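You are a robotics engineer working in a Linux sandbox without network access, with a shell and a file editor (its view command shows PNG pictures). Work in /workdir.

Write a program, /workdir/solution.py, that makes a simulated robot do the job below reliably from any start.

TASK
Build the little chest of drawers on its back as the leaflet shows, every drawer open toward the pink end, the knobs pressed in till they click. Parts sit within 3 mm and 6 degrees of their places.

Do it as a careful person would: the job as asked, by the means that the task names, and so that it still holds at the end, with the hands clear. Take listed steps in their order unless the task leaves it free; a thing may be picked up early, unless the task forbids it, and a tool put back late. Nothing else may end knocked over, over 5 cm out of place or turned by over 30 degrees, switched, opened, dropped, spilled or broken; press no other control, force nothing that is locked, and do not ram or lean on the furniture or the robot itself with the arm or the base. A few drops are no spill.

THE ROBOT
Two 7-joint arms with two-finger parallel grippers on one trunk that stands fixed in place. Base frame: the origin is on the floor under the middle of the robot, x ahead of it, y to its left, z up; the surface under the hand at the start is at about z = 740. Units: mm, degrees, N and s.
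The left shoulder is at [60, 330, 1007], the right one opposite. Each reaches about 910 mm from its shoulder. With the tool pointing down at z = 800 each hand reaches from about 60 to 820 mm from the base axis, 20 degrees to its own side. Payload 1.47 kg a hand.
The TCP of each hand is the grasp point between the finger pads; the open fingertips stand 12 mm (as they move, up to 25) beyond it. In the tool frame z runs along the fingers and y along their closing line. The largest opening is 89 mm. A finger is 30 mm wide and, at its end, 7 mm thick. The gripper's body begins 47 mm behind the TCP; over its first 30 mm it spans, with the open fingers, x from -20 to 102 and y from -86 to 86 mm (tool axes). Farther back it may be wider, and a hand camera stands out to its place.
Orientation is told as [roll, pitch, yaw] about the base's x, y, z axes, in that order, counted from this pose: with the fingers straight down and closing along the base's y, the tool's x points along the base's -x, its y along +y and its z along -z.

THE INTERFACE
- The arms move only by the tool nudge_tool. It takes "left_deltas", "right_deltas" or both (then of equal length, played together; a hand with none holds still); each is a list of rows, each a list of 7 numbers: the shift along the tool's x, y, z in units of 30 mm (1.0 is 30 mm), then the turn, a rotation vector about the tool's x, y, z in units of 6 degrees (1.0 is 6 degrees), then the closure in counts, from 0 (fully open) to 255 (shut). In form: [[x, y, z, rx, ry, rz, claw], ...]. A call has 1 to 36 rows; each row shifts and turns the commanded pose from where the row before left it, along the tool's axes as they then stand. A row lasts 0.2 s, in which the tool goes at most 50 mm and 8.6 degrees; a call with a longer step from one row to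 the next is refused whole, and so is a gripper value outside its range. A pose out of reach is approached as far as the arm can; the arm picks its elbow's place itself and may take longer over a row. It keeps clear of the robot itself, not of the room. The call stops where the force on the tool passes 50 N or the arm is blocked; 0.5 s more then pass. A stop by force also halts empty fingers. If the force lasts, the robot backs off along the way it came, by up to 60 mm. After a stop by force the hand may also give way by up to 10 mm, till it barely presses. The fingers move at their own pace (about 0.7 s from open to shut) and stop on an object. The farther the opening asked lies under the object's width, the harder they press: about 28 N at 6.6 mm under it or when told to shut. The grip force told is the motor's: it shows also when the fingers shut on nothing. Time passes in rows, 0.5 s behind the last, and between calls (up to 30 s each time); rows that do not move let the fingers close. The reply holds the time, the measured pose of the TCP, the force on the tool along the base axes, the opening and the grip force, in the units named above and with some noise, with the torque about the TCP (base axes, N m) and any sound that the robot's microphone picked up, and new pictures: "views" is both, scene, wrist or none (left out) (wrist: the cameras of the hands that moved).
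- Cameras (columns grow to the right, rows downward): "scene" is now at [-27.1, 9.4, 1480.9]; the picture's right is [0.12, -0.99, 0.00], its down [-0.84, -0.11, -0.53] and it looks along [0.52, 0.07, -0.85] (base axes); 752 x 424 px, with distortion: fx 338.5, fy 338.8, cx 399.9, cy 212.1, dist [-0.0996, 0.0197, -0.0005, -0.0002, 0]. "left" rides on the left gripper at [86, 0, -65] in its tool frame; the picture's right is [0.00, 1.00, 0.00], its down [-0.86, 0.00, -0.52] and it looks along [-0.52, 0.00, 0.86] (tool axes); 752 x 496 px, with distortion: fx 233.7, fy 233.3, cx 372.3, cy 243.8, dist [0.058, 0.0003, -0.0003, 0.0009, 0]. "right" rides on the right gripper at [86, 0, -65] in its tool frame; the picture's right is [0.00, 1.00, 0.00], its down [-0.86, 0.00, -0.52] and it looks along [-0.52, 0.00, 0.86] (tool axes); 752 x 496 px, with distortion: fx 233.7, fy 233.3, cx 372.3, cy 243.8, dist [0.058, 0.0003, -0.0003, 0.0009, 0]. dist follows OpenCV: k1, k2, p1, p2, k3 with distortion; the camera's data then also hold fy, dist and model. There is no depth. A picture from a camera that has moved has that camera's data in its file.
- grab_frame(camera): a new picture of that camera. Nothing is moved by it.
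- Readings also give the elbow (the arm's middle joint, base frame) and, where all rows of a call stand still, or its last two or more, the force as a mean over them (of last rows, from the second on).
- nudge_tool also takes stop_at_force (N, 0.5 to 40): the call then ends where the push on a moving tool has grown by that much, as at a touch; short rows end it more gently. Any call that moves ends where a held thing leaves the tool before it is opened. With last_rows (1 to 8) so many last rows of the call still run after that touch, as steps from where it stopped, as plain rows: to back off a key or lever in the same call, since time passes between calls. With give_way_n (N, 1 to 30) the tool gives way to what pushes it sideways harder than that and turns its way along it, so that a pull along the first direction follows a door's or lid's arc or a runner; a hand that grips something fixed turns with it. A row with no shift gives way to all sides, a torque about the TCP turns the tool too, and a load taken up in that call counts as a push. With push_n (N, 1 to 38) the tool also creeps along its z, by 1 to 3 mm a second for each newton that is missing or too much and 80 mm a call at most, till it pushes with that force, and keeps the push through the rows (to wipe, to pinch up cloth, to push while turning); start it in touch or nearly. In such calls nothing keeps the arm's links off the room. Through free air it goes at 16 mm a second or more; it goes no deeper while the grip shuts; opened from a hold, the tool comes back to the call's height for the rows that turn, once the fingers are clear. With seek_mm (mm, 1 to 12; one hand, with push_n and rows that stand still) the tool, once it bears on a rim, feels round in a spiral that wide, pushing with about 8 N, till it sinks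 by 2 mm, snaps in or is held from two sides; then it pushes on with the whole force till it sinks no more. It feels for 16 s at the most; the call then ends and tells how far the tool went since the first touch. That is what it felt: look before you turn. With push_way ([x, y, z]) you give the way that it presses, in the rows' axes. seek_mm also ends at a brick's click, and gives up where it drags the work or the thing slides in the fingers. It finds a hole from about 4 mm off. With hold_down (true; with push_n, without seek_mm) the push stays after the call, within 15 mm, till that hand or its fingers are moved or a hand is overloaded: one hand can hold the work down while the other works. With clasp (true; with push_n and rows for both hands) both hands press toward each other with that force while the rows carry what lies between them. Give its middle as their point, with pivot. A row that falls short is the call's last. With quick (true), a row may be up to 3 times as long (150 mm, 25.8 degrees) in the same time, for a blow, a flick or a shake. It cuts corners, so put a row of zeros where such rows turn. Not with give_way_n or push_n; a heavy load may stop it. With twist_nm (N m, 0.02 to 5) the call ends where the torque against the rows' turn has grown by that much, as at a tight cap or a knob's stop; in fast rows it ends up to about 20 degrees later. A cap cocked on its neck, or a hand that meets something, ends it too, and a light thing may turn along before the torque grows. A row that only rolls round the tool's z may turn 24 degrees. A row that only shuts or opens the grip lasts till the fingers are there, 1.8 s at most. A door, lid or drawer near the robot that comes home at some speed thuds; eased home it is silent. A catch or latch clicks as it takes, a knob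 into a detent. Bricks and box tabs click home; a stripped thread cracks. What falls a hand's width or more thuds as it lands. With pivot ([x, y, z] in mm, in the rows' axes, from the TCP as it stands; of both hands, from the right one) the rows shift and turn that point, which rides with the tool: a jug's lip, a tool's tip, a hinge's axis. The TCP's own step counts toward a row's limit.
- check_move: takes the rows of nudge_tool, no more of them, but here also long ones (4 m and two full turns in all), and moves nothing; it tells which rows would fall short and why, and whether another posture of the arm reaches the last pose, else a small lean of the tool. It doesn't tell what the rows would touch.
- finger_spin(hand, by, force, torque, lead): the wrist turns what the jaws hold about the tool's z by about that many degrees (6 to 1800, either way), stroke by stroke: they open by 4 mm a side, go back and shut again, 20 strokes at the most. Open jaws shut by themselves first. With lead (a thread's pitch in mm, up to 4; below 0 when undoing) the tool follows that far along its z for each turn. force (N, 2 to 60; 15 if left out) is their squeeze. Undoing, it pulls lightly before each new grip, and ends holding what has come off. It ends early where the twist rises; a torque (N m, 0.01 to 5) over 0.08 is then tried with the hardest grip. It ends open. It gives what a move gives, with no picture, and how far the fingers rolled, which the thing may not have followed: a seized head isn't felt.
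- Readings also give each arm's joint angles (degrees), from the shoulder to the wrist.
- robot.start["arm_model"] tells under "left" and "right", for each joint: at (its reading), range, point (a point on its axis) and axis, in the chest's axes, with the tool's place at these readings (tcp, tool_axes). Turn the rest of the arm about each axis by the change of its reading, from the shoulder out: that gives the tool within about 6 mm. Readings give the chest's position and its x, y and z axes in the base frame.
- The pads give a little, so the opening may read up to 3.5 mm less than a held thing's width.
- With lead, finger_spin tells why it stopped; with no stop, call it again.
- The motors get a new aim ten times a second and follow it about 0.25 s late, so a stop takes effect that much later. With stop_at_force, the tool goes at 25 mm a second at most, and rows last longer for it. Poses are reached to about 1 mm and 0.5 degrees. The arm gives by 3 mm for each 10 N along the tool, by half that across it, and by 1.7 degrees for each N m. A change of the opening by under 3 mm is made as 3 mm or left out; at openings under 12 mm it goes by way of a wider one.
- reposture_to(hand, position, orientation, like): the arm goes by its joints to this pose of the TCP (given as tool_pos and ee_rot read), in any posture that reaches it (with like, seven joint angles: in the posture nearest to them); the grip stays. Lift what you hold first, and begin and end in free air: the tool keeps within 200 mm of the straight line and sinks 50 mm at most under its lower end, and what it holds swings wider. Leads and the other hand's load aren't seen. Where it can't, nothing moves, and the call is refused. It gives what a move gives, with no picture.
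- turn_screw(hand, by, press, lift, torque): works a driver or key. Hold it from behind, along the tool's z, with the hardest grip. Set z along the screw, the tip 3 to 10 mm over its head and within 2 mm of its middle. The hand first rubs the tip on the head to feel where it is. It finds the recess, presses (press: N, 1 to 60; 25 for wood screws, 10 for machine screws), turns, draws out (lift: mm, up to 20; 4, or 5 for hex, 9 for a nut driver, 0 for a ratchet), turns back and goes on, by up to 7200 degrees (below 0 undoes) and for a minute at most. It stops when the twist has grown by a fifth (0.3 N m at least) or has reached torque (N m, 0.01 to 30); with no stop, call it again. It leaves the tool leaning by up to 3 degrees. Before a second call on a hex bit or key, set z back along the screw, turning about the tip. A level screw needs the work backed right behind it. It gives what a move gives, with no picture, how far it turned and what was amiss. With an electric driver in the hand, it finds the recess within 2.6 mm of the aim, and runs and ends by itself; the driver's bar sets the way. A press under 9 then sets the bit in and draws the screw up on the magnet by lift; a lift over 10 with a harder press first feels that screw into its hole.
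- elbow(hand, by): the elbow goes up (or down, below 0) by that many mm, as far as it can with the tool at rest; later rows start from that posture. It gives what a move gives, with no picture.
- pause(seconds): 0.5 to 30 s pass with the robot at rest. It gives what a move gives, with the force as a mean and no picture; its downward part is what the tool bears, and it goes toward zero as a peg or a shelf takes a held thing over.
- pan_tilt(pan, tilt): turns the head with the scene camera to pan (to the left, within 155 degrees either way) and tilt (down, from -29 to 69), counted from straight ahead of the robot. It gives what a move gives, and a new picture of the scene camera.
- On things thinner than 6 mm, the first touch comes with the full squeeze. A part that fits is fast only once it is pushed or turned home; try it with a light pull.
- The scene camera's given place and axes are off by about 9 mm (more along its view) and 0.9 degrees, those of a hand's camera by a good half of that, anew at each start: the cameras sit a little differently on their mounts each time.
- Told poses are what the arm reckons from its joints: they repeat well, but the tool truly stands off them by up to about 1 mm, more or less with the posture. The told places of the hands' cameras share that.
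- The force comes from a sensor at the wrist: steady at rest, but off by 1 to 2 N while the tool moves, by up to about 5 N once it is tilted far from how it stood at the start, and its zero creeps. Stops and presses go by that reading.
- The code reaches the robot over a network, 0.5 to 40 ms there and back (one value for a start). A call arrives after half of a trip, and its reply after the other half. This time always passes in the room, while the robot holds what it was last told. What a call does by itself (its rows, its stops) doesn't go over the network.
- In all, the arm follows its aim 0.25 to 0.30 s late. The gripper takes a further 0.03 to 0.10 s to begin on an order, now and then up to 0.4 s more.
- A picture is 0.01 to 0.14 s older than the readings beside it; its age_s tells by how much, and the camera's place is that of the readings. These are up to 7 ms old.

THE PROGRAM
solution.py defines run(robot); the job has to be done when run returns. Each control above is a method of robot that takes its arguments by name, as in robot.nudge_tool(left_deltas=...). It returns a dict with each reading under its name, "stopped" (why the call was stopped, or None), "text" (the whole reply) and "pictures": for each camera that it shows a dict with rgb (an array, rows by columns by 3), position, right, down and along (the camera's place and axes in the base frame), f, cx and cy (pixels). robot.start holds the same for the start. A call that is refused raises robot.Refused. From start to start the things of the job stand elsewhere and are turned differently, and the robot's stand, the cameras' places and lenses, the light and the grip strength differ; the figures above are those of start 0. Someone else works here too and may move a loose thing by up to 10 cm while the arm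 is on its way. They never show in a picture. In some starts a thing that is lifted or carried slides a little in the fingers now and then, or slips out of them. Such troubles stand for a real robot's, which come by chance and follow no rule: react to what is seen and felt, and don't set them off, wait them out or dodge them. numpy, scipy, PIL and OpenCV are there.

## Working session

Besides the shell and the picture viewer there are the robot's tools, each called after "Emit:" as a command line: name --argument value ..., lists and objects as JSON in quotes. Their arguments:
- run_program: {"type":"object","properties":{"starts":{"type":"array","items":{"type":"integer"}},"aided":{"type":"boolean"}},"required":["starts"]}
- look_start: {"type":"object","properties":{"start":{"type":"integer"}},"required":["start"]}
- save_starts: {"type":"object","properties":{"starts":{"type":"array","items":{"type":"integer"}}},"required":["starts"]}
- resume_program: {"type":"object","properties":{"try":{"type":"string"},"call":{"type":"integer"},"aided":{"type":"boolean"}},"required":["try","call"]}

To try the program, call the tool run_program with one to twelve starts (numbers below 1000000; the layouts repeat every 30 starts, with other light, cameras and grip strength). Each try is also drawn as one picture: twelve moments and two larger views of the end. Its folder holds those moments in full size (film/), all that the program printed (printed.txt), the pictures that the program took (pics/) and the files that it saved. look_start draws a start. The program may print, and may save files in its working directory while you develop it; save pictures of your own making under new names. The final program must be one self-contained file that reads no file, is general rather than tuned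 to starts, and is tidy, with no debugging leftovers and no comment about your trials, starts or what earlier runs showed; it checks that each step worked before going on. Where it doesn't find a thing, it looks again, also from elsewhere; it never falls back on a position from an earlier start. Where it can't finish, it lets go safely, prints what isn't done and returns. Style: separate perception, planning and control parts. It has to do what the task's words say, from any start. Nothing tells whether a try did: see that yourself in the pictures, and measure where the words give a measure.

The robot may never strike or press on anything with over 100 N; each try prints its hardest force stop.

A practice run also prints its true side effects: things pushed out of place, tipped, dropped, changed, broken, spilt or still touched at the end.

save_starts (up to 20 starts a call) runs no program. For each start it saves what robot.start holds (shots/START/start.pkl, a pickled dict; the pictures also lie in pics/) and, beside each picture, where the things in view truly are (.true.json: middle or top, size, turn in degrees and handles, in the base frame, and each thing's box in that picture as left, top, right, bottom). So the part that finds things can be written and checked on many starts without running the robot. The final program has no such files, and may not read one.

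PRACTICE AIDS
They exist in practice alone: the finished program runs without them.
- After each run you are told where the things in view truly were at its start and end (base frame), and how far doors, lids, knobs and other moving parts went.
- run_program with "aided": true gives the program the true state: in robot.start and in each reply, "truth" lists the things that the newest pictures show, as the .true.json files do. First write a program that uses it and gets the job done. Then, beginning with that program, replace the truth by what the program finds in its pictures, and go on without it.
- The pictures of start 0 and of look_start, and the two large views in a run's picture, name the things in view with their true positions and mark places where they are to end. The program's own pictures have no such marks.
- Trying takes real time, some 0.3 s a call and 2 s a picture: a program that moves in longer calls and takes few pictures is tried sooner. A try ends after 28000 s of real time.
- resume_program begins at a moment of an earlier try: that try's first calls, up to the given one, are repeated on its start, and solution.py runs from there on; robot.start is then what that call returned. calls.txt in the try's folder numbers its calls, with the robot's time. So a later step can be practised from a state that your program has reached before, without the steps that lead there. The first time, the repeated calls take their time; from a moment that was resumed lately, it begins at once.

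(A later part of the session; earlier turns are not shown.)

```bash
cd /workdir; cat src/45_tracking.py src/80_job.py
```

```text
# ======================================================================================
# Perception: keeping track of the parts
# ======================================================================================


def spun(frame, shape, axis):
    """The pose turned half round one of its own axes, about the shape's middle."""
    return frame @ pose(shape.middle) @ turn(*(180 * np.eye(3)[axis])) @ pose(-shape.middle)


def face_unevenness(pictures, frame, side, screens):
    """How unevenly lit a drawer's big face is in its best view: an open side is uneven. None without such a view."""
    grid = np.stack(np.meshgrid(np.arange(-22, 23, 2.0), [19.0 * side], np.arange(8, 53, 2.0)), -1).reshape(-1, 3)
    points, middle = apply(frame, grid), apply(frame, grid.mean(0))
    sizes = [side * frame[:3, 1] @ (p.eye - middle) * p.focal[0] / ((p.eye - middle) ** 2).sum() for p in pictures]
    for k in np.argsort(sizes)[::-1]:
        if sizes[k] > 0.13 and pictures[k].shows(points, screens).all():
            light = np.log(sample(pictures[k].smooth, pictures[k].project(points)).sum(1) + 6)
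            light = cv2.blur(light.reshape(23, 23), (3, 3)).ravel()
            plane = np.c_[np.ones(len(grid)), grid[:, ::2]]
            return float(np.std(light - plane @ np.linalg.lstsq(plane, light, rcond=None)[0]))
    return None


def shows_hole(pictures, frame, screens):
    """Whether the drawer's face that should have the hole has it; None if no picture looks at that face."""
    angles = np.arange(8) * math.pi / 4
    ring = np.c_[np.cos(angles), np.sin(angles), np.zeros(8)]
    spots = np.array([(x, y, DEPTH) for x in (-1.5, 0, 1.5) for y in (-1.5, 0, 1.5)])
    face = apply(frame, DEPTH * UP)
    sizes = [frame[:3, 2] @ (p.eye - face) * p.focal[0] / ((p.eye - face) ** 2).sum() * p.shows(face[None], screens)[0]
             for p in pictures]
    if max(sizes, default=0) < 0.3:
        return None
    picture = pictures[int(np.argmax(sizes))]

    def light(points):
        return sample(picture.smooth, picture.project(apply(frame, points))).sum(-1)

    return bool((light(spots) / light(spots[:, None] + 6 * ring).min(1)).min() < 0.85)


class Tracker:
    """Keeps the world's things in line with the pictures."""

    def __init__(self, world):
        self.world = world

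    def _mates(self, thing):
        """The things that move with this one."""
        return [thing] if thing.place is None else self.world.chest

    def _screens(self, thing, frame):
        """What may hide a thing that has this pose."""
        middle, screens = apply(frame, thing.shape.middle), Boxes()
        for mate in self._mates(thing):
            if mate is not thing:
                screens += mate.shape.boxes.moved(frame @ inverse(thing.pose) @ mate.pose)
        above = middle[2] - 3 if thing.kind == "knob" else -math.inf
        return (screens + self.world.solids(self._mates(thing), near=middle, above=above)).grown(-0.2)

    def _fit(self, thing, frame, pictures, wide=1.0):
        """Slides and turns a pose, at its height, to where the pictures show the thing. Also how well they agree."""
        shape, screens = thing.shape, self._screens(thing, frame)
        views = nearest_views(pictures, apply(frame, shape.middle), 4, 0.7 * shape.half[1])
        if thing.kind == "knob":
            lying = abs(frame[2, 2]) < 0.5
            for reach, yaws, cell in ((6 * wide, range(0, 360, 12), 0.6), (2, range(-10, 11, 2), 0.3)):
                frame, score = match_silhouette(views[:3], shape, paints_of("knob"), frame, reach, yaws if lying else [0], screens, cell)
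            return frame, score
        swing = wide * min(5.0, 170 / np.linalg.norm(shape.half))
        ranges = {0: (3 * wide, 0.75 * wide), 1: (3 * wide, 0.75 * wide), 5: (swing, swing / 4)}
        if thing.kind in DIVIDERS and frame[2, 2] > 0.99:
            pivot, spread = frame, (3, 3, 0.01, 2, 0, 3)
        else:
            pivot, spread = pose(apply(frame, shape.middle)), (3, 3, 0.01, 0, 0, 3)
        return fit_pose(views, shape, search_pose(views, shape, frame, pivot, ranges, screens), pivot, spread, screens)

    def _fit_freely(self, thing, frame, witnesses):
        """Refines a pose in all six ways. Also gives how well edges and paint agree with it."""
        pictures, shape, screens = [w.picture for w in witnesses], thing.shape, self._screens(thing, frame)
        if thing.kind == "knob":
            return self._fit(thing, frame, pictures)
        frame, merit = fit_pose(pictures, shape, self._turned_right(thing, frame, pictures),
                                pose(apply(frame, shape.middle)), [3] * 6, screens)
        paint, seen = np.sum([w.paint_at(apply(frame, shape.core)) for w in witnesses], (0, 2))
        return levelled(frame, shape), merit * paint / max(seen, 0.4 * len(shape.core))

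    def _turned_right(self, thing, frame, pictures):
        """Of the poses with the same silhouette, the one that the details show; in doubt, the nearest to the last."""
        shape, screens = thing.shape, self.world.solids([thing], coarse=True).grown(2)
        options = [frame, spun(frame, shape, 2)]
        options += [spun(option, shape, 1) for option in options]

        def merit(option):
            nearness = -gap(option, thing.pose)[1] / 1000
            if thing.kind == "drawer":
                mouth, bottom = (face_unevenness(pictures, option, side, screens) for side in (-1, 1))
                holes = [shows_hole(pictures, end, screens) for end in (option, spun(option, shape, 1))]
                votes = [0 if u is None else np.clip((u - 0.065) / 0.03, -1, 1) for u in (mouth, bottom)]
                votes += [0 if h is None else 2 * h - 1 for h in holes]
                return np.dot(votes, (1, -1, 1, -1)) + nearness
            if thing.kind in DIVIDERS:
                views = nearest_views(pictures, apply(frame, shape.middle), 3, 20)
                outlines = [Outline(p, shape, option, self._screens(thing, option)) for p in views]
                return sum(o.strength(option[None])[0] - 0.2 * len(o.points) for o in outlines if len(o.points)) + nearness
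            return option[2, 2] + nearness

        return frame if thing.kind == "knob" else max(options, key=merit)

    def _moved(self, thing, frame):
        """Takes over a new pose; what is built together moves together."""
        motion = frame @ inverse(thing.pose)
        if gap(frame, thing.pose)[0] > 8:
            thing.missed = []
        for part in self._mates(thing):
            part.pose, part.lost = rigid(motion @ part.pose), False

    def _looks(self, thing):
        """The shape and the paints by which a thing's silhouette is known."""
        if thing.place is None or thing.kind == "back":
            return thing.shape, paints_of(thing.kind, thing.colour)
        return Shape(thing.shape.hull, []), ["blue", "board", "gold"] + list(ROWS)

    def follow(self, thing, pictures):
        """Refines the pose of a thing that should be about where it was. Tells whether it is there."""
        frame, merit = self._fit(thing, thing.pose, pictures)
        if merit < 0.75 and thing.kind != "knob":
            rough, score = match_silhouette(nearest_views(pictures, thing.middle, 3), *self._looks(thing), thing.pose, 14,
                                            np.arange(-12, 13, 3), self.world.solids(self._mates(thing)).grown(1.5))
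            if score > 0.2:
                frame, merit = max((frame, merit), self._fit(thing, rough, pictures), key=lambda fit: fit[1])
        if merit < (0.3 if thing.kind == "knob" else 0.42):
            return False
        lying = thing.kind in DIVIDERS and abs(frame[2, 2]) < 0.8
        self._moved(thing, self._turned_right(thing, frame, pictures) if thing.kind == "drawer" or lying else frame)
        return True

    def candidates(self, thing, pictures, rests=None, tries=4):
        """Rough poses of a lost thing as it may rest on the table, as (score, pose), the best first."""
        if thing.place is not None:
            rests = [(shift(z=TABLE + thing.place[2, 3]), 180)]
        found = search(pictures, *self._looks(thing), rests or RESTS[thing.kind], self.world, self._mates(thing), tries)
        others = self.world.solids(self._mates(thing), coarse=True)
        return [(score, frame) for score, frame in found
                if score > 0.15 and others.distance(apply(frame, [thing.shape.middle]))[0] > 0]

    def seek(self, thing, pictures, rests=None):
        """Searches the whole table for a lost thing. Tells whether it was found."""
        fits = [(score, *self._fit(thing, frame, pictures, 1.4)) for score, frame in self.candidates(thing, pictures, rests)[:4]]
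        fits = [fit for fit in fits if fit[2] > (0.3 if thing.kind == "knob" else 0.45)]
        if fits:
            frame = max(fits, key=lambda fit: fit[2] * math.sqrt(fit[0]))[1]
            self._moved(thing, self._turned_right(thing, frame, pictures) if thing.place is None else
                        min(frame, spun(frame, thing.shape, 2), key=lambda option: gap(option, thing.pose)[1]))
        return bool(fits)

    def seek_anyhow(self, thing, pictures, near, reach):
        """Searches round a place for a loose part, however it lies. Tells whether it was found."""
        known = self.world.solids([thing]).grown(-0.3)
        witnesses = [Witness(p, paints_of(thing.kind, thing.colour), known) for p in pictures]
        frames = knob_poses(witnesses, near, reach) if thing.kind == "knob" else \
            tumbled_poses(witnesses, thing.shape, near, reach)
        seats = {tuple(place[:2, 3]): self.world.seat(place) for place in self.world.places_for(thing)}
        slots = [self.world.rack.pose @ shift(0, k * RACK_PITCH, RACK_FLOOR) for k in (-1, 0, 1) if thing.kind in DIVIDERS]
        frames += [frame for frame in [*seats.values(), *slots, thing.pose] if np.linalg.norm((frame[:3, 3] - near)[:2]) < reach]
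        frames += [self._fit(thing, frame, pictures, 1.4)[0] for _, frame in self.candidates(thing, pictures, tries=2)[:2]]
        frame, merit = max((self._fit_freely(thing, frame, witnesses) for frame in frames), key=lambda fit: fit[1],
                           default=(None, 0))
        if merit > 0.4:
            self._moved(thing, frame)
        return merit > 0.4

    def seek_in_rack(self, dividers, pictures):
        """Finds these dividers side by side in their rack. Tells whether all of them were found."""
        others, best = self.world.solids(dividers).grown(1.5), (0.55 * len(dividers), None)
        for spot in rack_spots(pictures, self.world, others):
            boards = top_edges(nearest_views(pictures, spot, 3), spot, others, len(dividers))
            for order in itertools.permutations(boards, len(dividers)):
                scores, frames = zip(*(board[thing.kind] for board, thing in zip(order, dividers)))
                if all(abs(wrap(yaw_of(frame) - yaw_of(frames[0]), 180)) < 7 for frame in frames):
                    best = max(best, (sum(scores), frames), key=lambda option: option[0])
            if best[0] > 0.75 * len(dividers):
                break
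        for thing, frame in zip(dividers, best[1] or ()):
            self._moved(thing, frame)
        found = best[1] is not None and all([self.follow(thing, pictures) for thing in dividers])
        if found and len(dividers) == 3:
            middle = np.mean([thing.middle for thing in dividers], 0)
            self._moved(self.world.rack, flat_pose(*middle[:2], TABLE, yaw_of(dividers[0].pose)))
        return found

    def glimpse(self, thing, pictures):
        """Places a standing thing roughly, by its silhouette alone."""
        for score, frame in self.candidates(thing, pictures, [UPRIGHT], 3)[:1]:
            if score > 0.3:
                self._moved(thing, frame)

    def follow_chest(self, pictures):
        """Refines the chest's pose, and then where the dividers stand in their play. Tells whether it is there."""
        if not self.follow(self.world.base, pictures):
            return False
        for part in self.world.chest:
            if part.kind in DIVIDERS:
                screens, seat = self.world.solids([part], near=part.middle).grown(-0.2), self.world.seat(part.place)
                part.pose = fit_pose(pictures, part.shape, seat, seat, (0, 0.3, 0, 0, 0, 0.25), screens)[0]
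        return True

    def opening_for(self, thing, place, picture):
        """The seat of a part, moved to the middle of the opening that it has to go through."""
        seat = self.world.seat(place)
        if thing.kind == "knob":
            top = seat[:3, 3] - KNOB_COLLAR * UP
            drawer = min((t for t in self.world.chest if t.kind == "drawer"), key=lambda t: np.linalg.norm(t.middle - top))
            pixel = find_hole(picture, top, 3)
            if pixel is not None and picture.shows(top[None], thing.shape.boxes.grown(2).moved(thing.pose))[0]:
                drawer.pose = pose(picture.on_level(pixel, top[2])[0] - apply(drawer.pose, DEPTH * UP)) @ drawer.pose
            return pose(apply(drawer.pose, (DEPTH + KNOB_COLLAR) * UP), seat[:3, :3])
        if thing.kind == "drawer":
            for part in self.world.chest:
                home = self.world.seat(part.place)
                if part.kind in DIVIDERS and abs(apply(inverse(home), seat[:3, 3])[1]) < 35:
                    offset = apply(inverse(part.pose), seat[:3, 3])[1] - apply(inverse(home), seat[:3, 3])[1]
                    seat = pose(-offset / 2 * home[:3, 1]) @ seat
            seat = seat @ shift(x=math.copysign(0.2, place[0, 3]))
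        return seat

    def height_over_seat(self, thing, pictures):
        """Fits a part that has been let go in the chest. Gives how high it stands; None if it isn't seen there."""
        seat = self.world.seat(thing.place)
        if thing.kind == "knob":
            others = self.world.solids([thing], above=seat[2, 3])
            return 0.0 if match_silhouette(pictures, thing.shape, paints_of("knob"), seat, 3, [0], others, 0.5)[1] > 0.15 else None
        screens, fits = self.world.solids([thing], near=thing.middle).grown(-0.2), []
        for height in (0, 4, 8, 12, 16, 20):
            fits.append(fit_pose(pictures, thing.shape, raised(seat, height), seat, (0.4, 0.4, 30, 0.1, 0.1, 0.5), screens))
            if fits[-1][1] > 0.7:
                break
        frame, merit = max(fits, key=lambda fit: fit[1])
        return frame[2, 3] - seat[2, 3] if merit > 0.35 else None

    def held_pose(self, thing, pictures, opening):
        """Where a held thing truly is, as it may have slid or swung between the pads; where it was, if that is unclear.

        The first picture is the holding hand's, which sees a board that it pinches only edge-on."""
        if thing.kind == "knob":
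            frame, score = match_silhouette(pictures, thing.shape, paints_of("knob"), thing.pose, 7, [0], Boxes(), 0.25)
            return frame if score > 0.45 else thing.pose
        screens, watched = self.world.solids([thing], near=thing.middle).grown(-0.2), len(pictures) > 1
        pivot, free = pictures[0].tool @ shift(z=fingertip(opening) - 9), (2, 1, 2, 0.4, 2, 0.3)
        start = search_pose(pictures, thing.shape, thing.pose, pivot, {0: (1.5, 0.5), 1: (1.5, 0.5)}, screens)
        frame, merit = fit_pose(pictures, thing.shape, start, pivot, free if watched else (1, 1, 0.2, 0.4, 0.6, 0.3),
                                screens, thing.pose)
        if watched or merit < 0.7 and (thing.kind not in DIVIDERS or opening > 10):
            start = search_pose(pictures[-1:], thing.shape, frame, pivot, {0: (9, 1), 2: (12, 1), 4: (16, 1)}, screens)
            other = fit_pose(pictures, thing.shape, start, pivot, free, screens)
            if other[1] > merit + (0.03 if watched else 0.12):
                frame, merit = other
        return frame if merit > 0.3 else thing.pose

# ======================================================================================
# Control: getting about and looking
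# ======================================================================================


class Scout:
    """Takes the hands from place to place and gathers the pictures that keep the world up to date."""

    def __init__(self, rig, world, motion):
        self.rig, self.world, self.motion, self.tracker = rig, world, motion, Tracker(world)

    def _drive(self, hand, joints, tool=None):
        for attempt in range(3):
            route = self.motion.route(hand, joints, attempt)
            if route is None:
                break
            try:
                for stop in route:
                    stopped = hand.reposture(stop, tool if stop is route[-1] else None)
                    if stopped:
                        raise Failed(f"the {hand.side} arm was stopped on its way: {stopped}")
                return
            except Refused:
                continue
        raise Failed(f"the {hand.side} arm has no free way")

    def park(self, hand):
        if np.abs(hand.joints - self.motion.parking[hand])[3:].max() > 10 or gap(
                hand.tool, hand.arm.body(self.motion.parking[hand])[0][0])[0] > 20:
            self._drive(hand, self.motion.parking[hand])

    def travel(self, hand, tool, then=(), alone=True):
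        """Brings the tool to a pose, in a posture that leads straight on to the further poses."""
        joints, _ = self.motion.stance(hand, [tool, *then], hand.opening, hand.cargo)
        if joints is None:
            raise Failed(f"the {hand.side} hand can't get there")
        if alone:
            self.park(self.motion.other(hand))
        self._drive(hand, joints, tool)

    def view(self, hand, point, yaw, height, slant=0.3):
        """A list with a picture of that point; it is empty if the hand can't get there."""
        tool = self.motion.lookout(hand, point, yaw, height, slant)
        if tool is None:
            return []
        self.travel(hand, tool)
        if hand.load is None and hand.opening < WIDEST - 3:
            hand.set_opening(WIDEST)
        return [hand.look()]

    def close_views(self, point, yaws, height, slant=0.3):
        """Pictures by the nearer empty hand; the yaws are counted from looking back toward its shoulder."""
        hand = min(self.rig.hands, key=lambda h: (h.load is not None, np.linalg.norm(h.arm.shoulder - point)))
        away = point - hand.arm.shoulder
        ahead = math.degrees(math.atan2(away[1], away[0])) + 180
        return [picture for yaw in yaws for picture in self.view(hand, point, ahead + yaw, height, slant)]

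    def watch(self, hand, board):
        """Brings the hand to where it sees the board in the other hand from the side. Tells whether it got there."""
        joints = self.motion.side_view(hand, board)
        if joints is None or self.motion.route(hand, joints) is None:
            return False
        hand.set_opening(WIDEST)
        self._drive(hand, joints)
        return True

    def overview(self):
        for hand in self.rig.hands:
            self.park(hand)
        return self.rig.overview(5, 54)

    def _measure_room(self, pictures, margin):
        self.world.extent, fixtures = measure_room(pictures)
        if self.world.extent is None:
            raise Failed("the table was not seen")
        self.world.fixtures = fixtures.grown(margin)

    def survey(self):
        """Finds the room and the parts, and calibrates the cameras on the drawers."""
        world, tracker, (left, right) = self.world, self.tracker, self.rig.hands
        self._measure_room(self.rig.first_pictures(), 25)
        for hand in self.rig.hands:
            waiting = tool_down(290, hand.arm.shoulder[1] * 0.97, TABLE + 350, math.copysign(90, hand.arm.shoulder[1]))
            joints = self.motion.stance(hand, [waiting])[0]
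            self.motion.parking[hand] = hand.joints if joints is None else joints
        scene = self.overview()
        frame_parts, drawers = world.find("back") + world.find("sleeve"), world.find("drawer")
        coloured = [t for t in drawers if t.colour != "white"]
        for thing in frame_parts + coloured:
            tracker.glimpse(thing, [scene])

        def middle(things):
            table = np.array([np.mean(world.extent[:2]), 0, TABLE])
            return np.mean([t.middle for t in things if not t.lost] or [table], 0)

        back, sleeve, group = middle(frame_parts[:1]), middle(frame_parts[1:]), middle(coloured)
        rack = (rack_spots([scene], world, world.solids().grown(5)) or [sleeve])[0]
        rounds = {left: [((sleeve + rack) / 2, 100, 230), (group + (0, 40, 0), 45, 170), (group + (0, 40, 0), 180, 210),
                         (group + (0, 40, 0), -90, 160), (back, -90, 220)],
                  right: [(group, -90, 170), (group + (200, 0, 0), -40, 220), (group + (60, 0, 0), 180, 210),
                          (group, 90, 160), ((back + group) / 2 + (150, 0, 0), 130, 220)]}
        pictures = [p for hand, views in rounds.items() for view in views for p in self.view(hand, *view)]
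        for thing in coloured:
            tracker.glimpse(thing, pictures)
        calibrate_on_holes(pictures + [scene], [t for t in coloured if not t.lost])
        self._measure_room(pictures, 0)
        for thing in coloured + frame_parts + [t for t in drawers if t not in coloured]:
            if thing.lost or not tracker.follow(thing, pictures):
                thing.lost = True
                tracker.seek(thing, pictures, [UPRIGHT])
        calibrate_on_holes(pictures + [scene], [t for t in drawers if not t.lost])
        tracker.seek_in_rack(world.loose(*DIVIDERS), pictures)
        for thing in world.find("knob"):
            tracker.seek(thing, pictures, RESTS["knob"][:1])
        world.clutter = Clutter(pictures, world)

    def survey_knobs(self):
        """Looks closely at the knobs and at what lies round them."""
        knobs, pictures = [t for t in self.world.loose("knob") if not t.lost], []
        for yaw in (60, -60):
            looked = []
            for knob in sorted(knobs, key=lambda t: t.middle[1] * yaw):
                if all(np.linalg.norm(knob.middle - point) > 90 for point in looked):
                    looked.append(np.mean([t.middle for t in knobs if np.linalg.norm(t.middle - knob.middle) < 120], 0))
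                    pictures += self.close_views(looked[-1], [yaw], 100)
        for knob in knobs:
            knob.lost = not self.tracker.follow(knob, pictures)
        self.world.clutter.add(pictures, self.world)

    def _stations(self, thing):
        """Where to look for a lost thing: where it was last, where the head sees its like, and all over the table."""
        if thing.pose[2, 3] > 0:
            yield thing.middle
        for _, frame in self.tracker.candidates(thing, [self.overview()], tries=2)[:2]:
            yield apply(frame, thing.shape.middle)
        x0, _, y0, y1 = self.world.extent
        for y, x in itertools.product(np.linspace(y1 - 130, max(y0, -500) + 100, 4), (x0 + 130, x0 + 380)):
            yield np.array([x, y, TABLE])

    def _found_in(self, thing, pictures, near, reach):
        if thing.place is not None:
            return self.tracker.seek(thing, pictures)
        if thing.kind in DIVIDERS and self.world.rack.lost:
            unseen = [t for t in self.world.loose(*DIVIDERS) if t.lost]
            if self.tracker.seek_in_rack(unseen or [thing], pictures):
                return True
        return self.tracker.seek_anyhow(thing, pictures, near, reach)

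    def look_for(self, thing):
        """Finds a lost thing, and makes sure of it from closer by."""
        for point in self._stations(thing):
            pictures = self.close_views(point, (60, -60, 170), 220, 0.6)
            if len(pictures) > 1 and self._found_in(thing, pictures, point, 190):
                closer = self.close_views(thing.middle, (-100, 80), thing.skin[:, 2].max() - TABLE + 110, 0.5)
                if self._found_in(thing, closer + pictures[:2], thing.middle, 30):
                    for other in self.world.loose(*ENTRY) + [self.world.base]:
                        if other is not thing and not other.lost and np.linalg.norm(other.middle - thing.middle) < 170:
                            self.tracker.follow(other, closer + pictures)
                    return
            thing.lost = True
        thing.troubles += 2
        raise Failed(f"the {thing} was not found")
```

```bash
cd /workdir; cat src/85_fitter.py src/90_job.py
```

```text
# ======================================================================================
# Control: taking parts and building them in
# ======================================================================================


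def spiral(count, pitch):
    """Offsets on the table's plane that start at zero and spread out evenly."""
    return [turn(z=137.5 * k)[:3, 0] * pitch * math.sqrt(max(k - 1, 0)) for k in range(count)]


class Fitter:
    """Carries out a move, and checks each step of it."""

    def __init__(self, scout):
        self.scout, self.rig, self.world, self.tracker = scout, scout.rig, scout.world, scout.tracker

    def _find_again(self, thing, picture):
        """Refines the pose of the thing about to be taken; a move planned for another pose is given up."""
        before = thing.pose
        if not self.tracker.follow(thing, [picture]):
            thing.lost = True
            raise Failed(f"the {thing} is not where it was")
        distance, angle = gap(before, thing.pose)
        if distance > 8 or angle > 20:
            raise Failed(f"the {thing} lies otherwise than thought")

    @staticmethod
    def _shut_on(hand, thing, grip):
        hand.set_opening(grip.width - 7)
        if abs(hand.opening - grip.width + 1) > 3.5 or hand.opening < 0.8:
            raise Failed(f"the fingers shut to {hand.opening:.1f} mm on the {thing}")
        hand.hold(thing, centred(inverse(hand.tool) @ thing.pose, inverse(grip.tool)))

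    def take(self, move):
        thing, hand, grip = move.thing, move.hand, move.grip
        self.scout.travel(hand, backed(thing.pose @ grip.tool, HOVER), [thing.pose @ grip.tool])
        hand.set_opening(grip.opening)
        self._find_again(thing, hand.look())
        clear = min(fingertip(grip.width) + 8 - apply(inverse(grip.tool), thing.shape.skin)[:, 2].min(), HOVER - 5)
        hand.go(backed(thing.pose @ grip.tool, clear), step=12)
        picture = hand.look()
        if thing.kind != "knob" or sample(picture.open_pixels(Boxes()), picture.project(thing.skin)).mean() > 0.8:
            self._find_again(thing, picture)
        tool = thing.pose @ grip.tool
        hand.go(backed(tool, clear - 3))
        try:
            if hand.move(tool, step=3, stop_at_force=4) and (inverse(tool) @ hand.tool)[2, 3] < -2:
                raise Failed(f"the fingers met something on their way round the {thing}")
            if grip.bears:
                hand.go(backed(tool, -4), step=2)
            self._shut_on(hand, thing, grip)
        except Failed:
            thing.missed.append(grip)
            thing.lost = True
            hand.set_opening(grip.opening)
            hand.move(backed(hand.aim, clear), step=8)
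            raise
        hand.go(raised(hand.aim, 25), step=5)
        hand.go(raised(hand.aim, 90))
        self._check_hold(move)

    @staticmethod
    def _holds(move):
        return move.hand.opening > max(move.grip.width - 5, 0.8)

    def _check_hold(self, move):
        if not self._holds(move):
            move.hand.load, move.thing.lost = None, True
            raise Failed(f"the {move.thing} slipped out")

    def _measure_hold(self, move):
        """Sees how the part sits between the pads. Gives the pictures, the holding hand's first."""
        hand = move.hand
        pictures = [hand.look()] + ([self.scout.motion.other(hand).look()] if move.watched else [])
        self._check_hold(move)
        hand.hold(move.thing, inverse(pictures[0].tool) @ self.tracker.held_pose(move.thing, pictures, hand.opening))
        return pictures

    @staticmethod
    def _let_go(hand, grip):
        hand.set_opening(grip.width + 9)
        hand.load = None

    def set_down(self, move):
        thing, hand = move.thing, move.hand
        tool = move.spot @ move.grip.tool
        self.scout.travel(hand, raised(tool, 35), [tool])
        if not move.grip.bears:
            self._measure_hold(move)
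            tool = move.spot @ inverse(hand.grip)
            hand.go(raised(tool, 33))
        hand.move(raised(tool, 6), step=5, stop_at_force=5)
        hand.move(raised(tool, -2), step=1.5, stop_at_force=3)
        self._check_hold(move)
        self._let_go(hand, move.grip)
        thing.pose = move.spot
        hand.go(backed(hand.aim, 25), step=8)
        hand.go(raised(hand.aim, HOVER))
        thing.lost = thing.skin[:, 2].min() > TABLE + 1 or not self.tracker.follow(thing, [hand.look()])
        thing.troubles += 1

    def drag(self, move):
        """Sets the fingertips on the part and draws it along. It is then looked for anew."""
        thing, hand = move.thing, move.hand
        tool, way = thing.pose @ move.grip.tool, move.spot @ inverse(thing.pose)
        self.scout.travel(hand, raised(tool, HOVER), [way @ tool])
        hand.set_opening(move.grip.opening)
        hand.go(raised(tool, 15), step=10)
        hand.move(raised(tool, -4), step=1.5, stop_at_force=2)
        hand.press(8, rows=6, along=way[:3, 3])
        hand.go(raised(hand.aim, HOVER), step=15)
        thing.pose, thing.lost, thing.missed = move.spot, True, []
        thing.troubles += 1

    def hand_over(self, move):
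        """Passes the part to the other hand; the move is then that hand's."""
        thing, giver, taker, second = move.thing, move.hand, self.scout.motion.other(move.hand), move.second
        self.scout.travel(giver, move.spot @ move.grip.tool, [backed(move.spot @ move.grip.tool, HOVER)])
        self._measure_hold(move)
        tool = thing.pose @ second.tool
        taker.set_opening(second.opening + 4)
        self.scout.travel(taker, backed(tool, HOVER), [tool], alone=False)
        move.watched = move.grip.width < 10
        self._measure_hold(move)
        tool = thing.pose @ second.tool
        try:
            taker.go(backed(tool, 30), step=10)
            if taker.move(tool, step=4, stop_at_force=4) and (inverse(tool) @ taker.tool)[2, 3] < -3:
                raise Failed(f"the {taker.side} hand met something on its way round the {thing}")
            self._shut_on(taker, thing, second)
        except Failed:
            taker.set_opening(second.opening + 4)
            taker.move(backed(taker.aim, HOVER), step=10)
            raise
        self._let_go(giver, move.grip)
        move.hand, move.grip = taker, second
        giver.go(backed(giver.aim, HOVER), step=10)
        move.watched = second.width < 10
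        self._measure_hold(move)

    def _follow_chest(self, pictures):
        if not self.tracker.follow_chest(pictures):
            self.world.base.lost = True
            raise Failed("the chest is not where it was")

    def _aim_at_seat(self, move):
        """Measures the held part and the chest in the same pictures. Gives the tool's pose with the part in its seat."""
        pictures = self._measure_hold(move)
        self._follow_chest(pictures)
        return self.tracker.opening_for(move.thing, move.place, pictures[0]) @ inverse(move.hand.grip)

    def _line_up(self, move, tool, dodge):
        """Brings the part to just over the chest, in line with its seat. Gives the tool's pose with the part seated."""
        hand, entry = move.hand, ENTRY[move.thing.kind]
        hand.go(raised(tool, entry + 5), step=10, rest=1)
        tool = pose(dodge) @ hand.corrected(self._aim_at_seat(move))
        hand.go(raised(tool, entry + 2), rest=1)
        return tool

    def _lower(self, move, tool):
        """Lowers a part that has entered the chest, easing it past what it catches on. Tells whether it is far enough in.

        A drawer goes only so far that it slides home when it is let go."""
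        hand, short = move.hand, move.grip.short
        for k, dodge in enumerate(spiral(4 if move.thing.kind in DIVIDERS else 10, 0.6)[1:]):
            aim = pose(dodge) @ tool
            if k:
                hand.go(raised(aim, hand.height_over(tool) + 3))
            if not hand.move(raised(aim, short + 4), step=3, stop_at_force=5):
                hand.move(raised(aim, short or -1.5), step=1.5, stop_at_force=6)
            self._check_hold(move)
            if hand.height_over(tool) < (0.55 * DEPTH if short else 2):
                return True
        return False

    def _slide_in(self, move, tool):
        """Lowers the part into its seat. Where it meets a rim, it is lifted and lined up anew, a little to one side."""
        hand, entry, jams = move.hand, ENTRY[move.thing.kind], 0
        for dodge in spiral(16, 0.55):
            tool = self._line_up(move, tool, dodge)
            hand.move(raised(tool, entry - 4), step=1, stop_at_force=3)
            if hand.height_over(tool) < entry - 3:
                if self._lower(move, tool):
                    return
                jams += 1
            if jams > 3:
                break
        raise Failed(f"the {move.thing} does not go in")

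    def _click_in(self, move, tool):
        """Feels the knob's peg into its hole and presses on it. Tells whether it clicked."""
        hand = move.hand
        for reach in (3, 4, 5, 7):
            tool = self._line_up(move, tool, (0, 0, 0))
            self.rig.sounds.clear()
            hand.move(raised(tool, -1), step=1, stop_at_force=3)
            hand.press(15, seek_mm=reach)
            inside = hand.height_over(tool) < 3.5
            if inside and not self.rig.clicked:
                hand.press(26, rows=8)
            if inside or self.rig.clicked:
                return self.rig.clicked
            hand.go(raised(hand.aim, 5))
        raise Failed("the knob does not find its hole")

    def press_home(self, thing):
        """Presses on a built-in part with the shut fingertips. One that is then not at its height counts as lost."""
        knob = thing.kind == "knob"
        aside = (0, 0) if knob else FITTING[thing.kind][0].tool[:2, 3]
        top = apply(self.world.seat(thing.place), (*aside, thing.shape.skin[:, 2].max()))
        hand, tool = self.scout.motion.toucher(top)
        self.scout.travel(hand, raised(tool, HOVER), [tool])
        hand.set_opening(0)
        hand.go(raised(tool, 10 if knob else 35), step=10)
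        hand.move(raised(tool, -1), step=2, stop_at_force=4)
        self.rig.sounds.clear()
        hand.press(37 if knob else 12, rows=12)
        hand.press(2, rows=6)
        height = hand.height_over(tool)
        hand.go(raised(hand.aim, HOVER))
        if abs(height) > 2.2 and not (knob and self.rig.clicked):
            thing.place, thing.lost, thing.pose = None, True, raised(thing.pose, max(height, 0))
            raise Failed(f"the {thing} is not home")

    def _check_seated(self, thing, pictures):
        height = self.tracker.height_over_seat(thing, pictures)
        if height is None and thing.kind in ("drawer", "knob"):
            thing.place, thing.lost = None, True
            raise Failed(f"the {thing} is not in its place")
        if height is None or height > 2:
            self.press_home(thing)

    def build_in(self, move):
        thing, hand = move.thing, move.hand
        tool = self.world.seat(move.place) @ move.grip.tool
        self.scout.travel(hand, raised(tool, ENTRY[thing.kind] + 40), [raised(tool, move.grip.short)])
        self._check_hold(move)
        move.watched = thing.kind in DIVIDERS and self.scout.watch(self.scout.motion.other(hand), thing)
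        tool = self._aim_at_seat(move)
        clicked = self._click_in(move, tool) if thing.kind == "knob" else self._slide_in(move, tool)
        self._check_hold(move)
        self._let_go(hand, move.grip)
        thing.place, thing.pose = move.place, self.world.seat(move.place)
        hand.go(raised(hand.aim, 25), step=8)
        hand.go(raised(hand.aim, 45))
        if not clicked:
            picture = hand.look()
            self.tracker.follow_chest([picture])
            self._check_seated(thing, [picture])
            if thing.kind == "knob":
                self.press_home(thing)

    def adopt(self, thing):
        """Counts a part that was found in a free place of the chest as built in, and presses it home."""
        place = self.world.place_reached(thing)
        if place is not None:
            thing.place, thing.pose = place, self.world.seat(place)
            self.press_home(thing)

    def inspect(self, *kinds):
        """Looks at the chest from two sides, and presses home the parts of these kinds that stand proud."""
        pictures = self.scout.close_views(self.world.base.middle, (80, -80), 170, 0.45)
        self._follow_chest(pictures)
        for thing in self.world.chest:
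            if thing.kind in kinds:
                self._check_seated(thing, pictures)

    def carry_out(self, move):
        if move.hand.load is None and move.action != "drag":
            self.take(move)
        {"build in": self.build_in, "set down": self.set_down, "hand over": self.hand_over, "drag": self.drag}[move.action](move)

    def withdraw(self, move):
        """After a failure: sees whether the part is still held, and raises the hands that are low."""
        if move.hand.load is not None:
            move.hand.set_opening(move.grip.width - 7)
            if not self._holds(move):
                move.hand.load, move.thing.lost = None, True
        for hand in self.rig.hands:
            height = TABLE + 150 - hand.tool[2, 3]
            if height > 5:
                hand.move(raised(hand.aim, min(height, 20)), step=5)
                hand.move(raised(hand.aim, max(height - 20, 0)), step=15)

# ======================================================================================
# The job
# ======================================================================================

PATIENCE = 12    # so many steps may fail with one part before it is given up


class Job:
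    """Builds the parts in, in the leaflet's order."""

    def __init__(self, robot):
        self.rig, self.world = Rig(robot), World()
        motion = MotionPlanner(self.world, self.rig.hands)
        self.planner, self.scout = MovePlanner(self.world, motion), Scout(self.rig, self.world, motion)
        self.fitter, self.move, self.concern = Fitter(self.scout), None, None

    @property
    def _held(self):
        return self.move.hand.load if self.move else None

    def _plan(self, things):
        """The next move. A part that has given trouble may be in the others' way, so it is tried first."""
        if self._held:
            return self.planner.onward(self._held, self.move.hand, self.move.grip) or \
                self.planner.putting_away(self._held, self.move.hand, self.move.grip)
        known = [t for t in things if not t.lost]
        return self.planner.next_move([t for t in known if 0 < t.troubles < 3]) or self.planner.next_move(known)

    def _step(self, things):
        """One search or one move. `concern` is the thing that a failure counts against."""
        missing = [t for t in things if t.lost and (t.troubles < 3 or all(other.lost for other in things))]
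        if self.world.base.lost:
            self.concern = self.world.base
            self.scout.look_for(self.concern)
        elif missing and not self._held:
            self.concern = missing[0]
            self.scout.look_for(self.concern)
            self.fitter.adopt(self.concern)
        else:
            self.concern = self._held or min((t for t in things if not t.lost), key=lambda t: t.troubles)
            move = self._plan(things)
            if move is None:
                self.concern.lost = not self._held
                raise Failed(f"no hand can bring the {self.concern} to its place")
            self.move, self.concern = move, move.thing
            self.fitter.carry_out(move)

    def _stage(self, kind):
        """Builds in all parts of one kind and inspects the chest. Tells whether that is done."""
        kinds = ["knob"] if kind == "knob" else list(ENTRY)
        while self.world.base.troubles < PATIENCE and (not self._held or self._held.troubles < PATIENCE):
            earliest = next((parts for parts in map(self.world.loose, ENTRY) if parts), [])
            pending = earliest if earliest and list(ENTRY).index(earliest[0].kind) <= list(ENTRY).index(kind) else []
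            things = [t for t in pending if t.troubles < PATIENCE]
            if pending and not things:
                return False
            try:
                if things or self.world.base.lost:
                    self._step(things)
                else:
                    self.concern = self.world.base
                    self.fitter.inspect(*kinds)
                    return True
            except Failed:
                self.concern.troubles += 1
                if self.move:
                    self.fitter.withdraw(self.move)
        return False

    def build(self):
        """Tells whether the chest is complete."""
        self.scout.survey()
        for kind in ENTRY:
            if kind == "knob":
                self.scout.survey_knobs()
            if not self._stage(kind):
                return False
        return True

    def clear_away(self):
        """Sets down what is still held, and takes the hands away."""
        if self._held:
            move = self.planner.putting_away(self._held, self.move.hand, self.move.grip)
            if move:
                self.fitter.set_down(move)
        for hand in self.scout.motion.parking:
            self.scout.park(hand)


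def run(robot):
    job, complete = Job(robot), False
    try:
        complete = job.build()
    except Failed as failure:
        print("Stopped:", failure)
    try:
        job.clear_away()
    except Failed as failure:
        print("The hands may not be clear:", failure)
    if complete:
        print("The chest is built.")
    else:
        print("Not built in:", ", ".join(str(t) for t in job.world.loose(*ENTRY)) or "nothing, but the last check failed")
```

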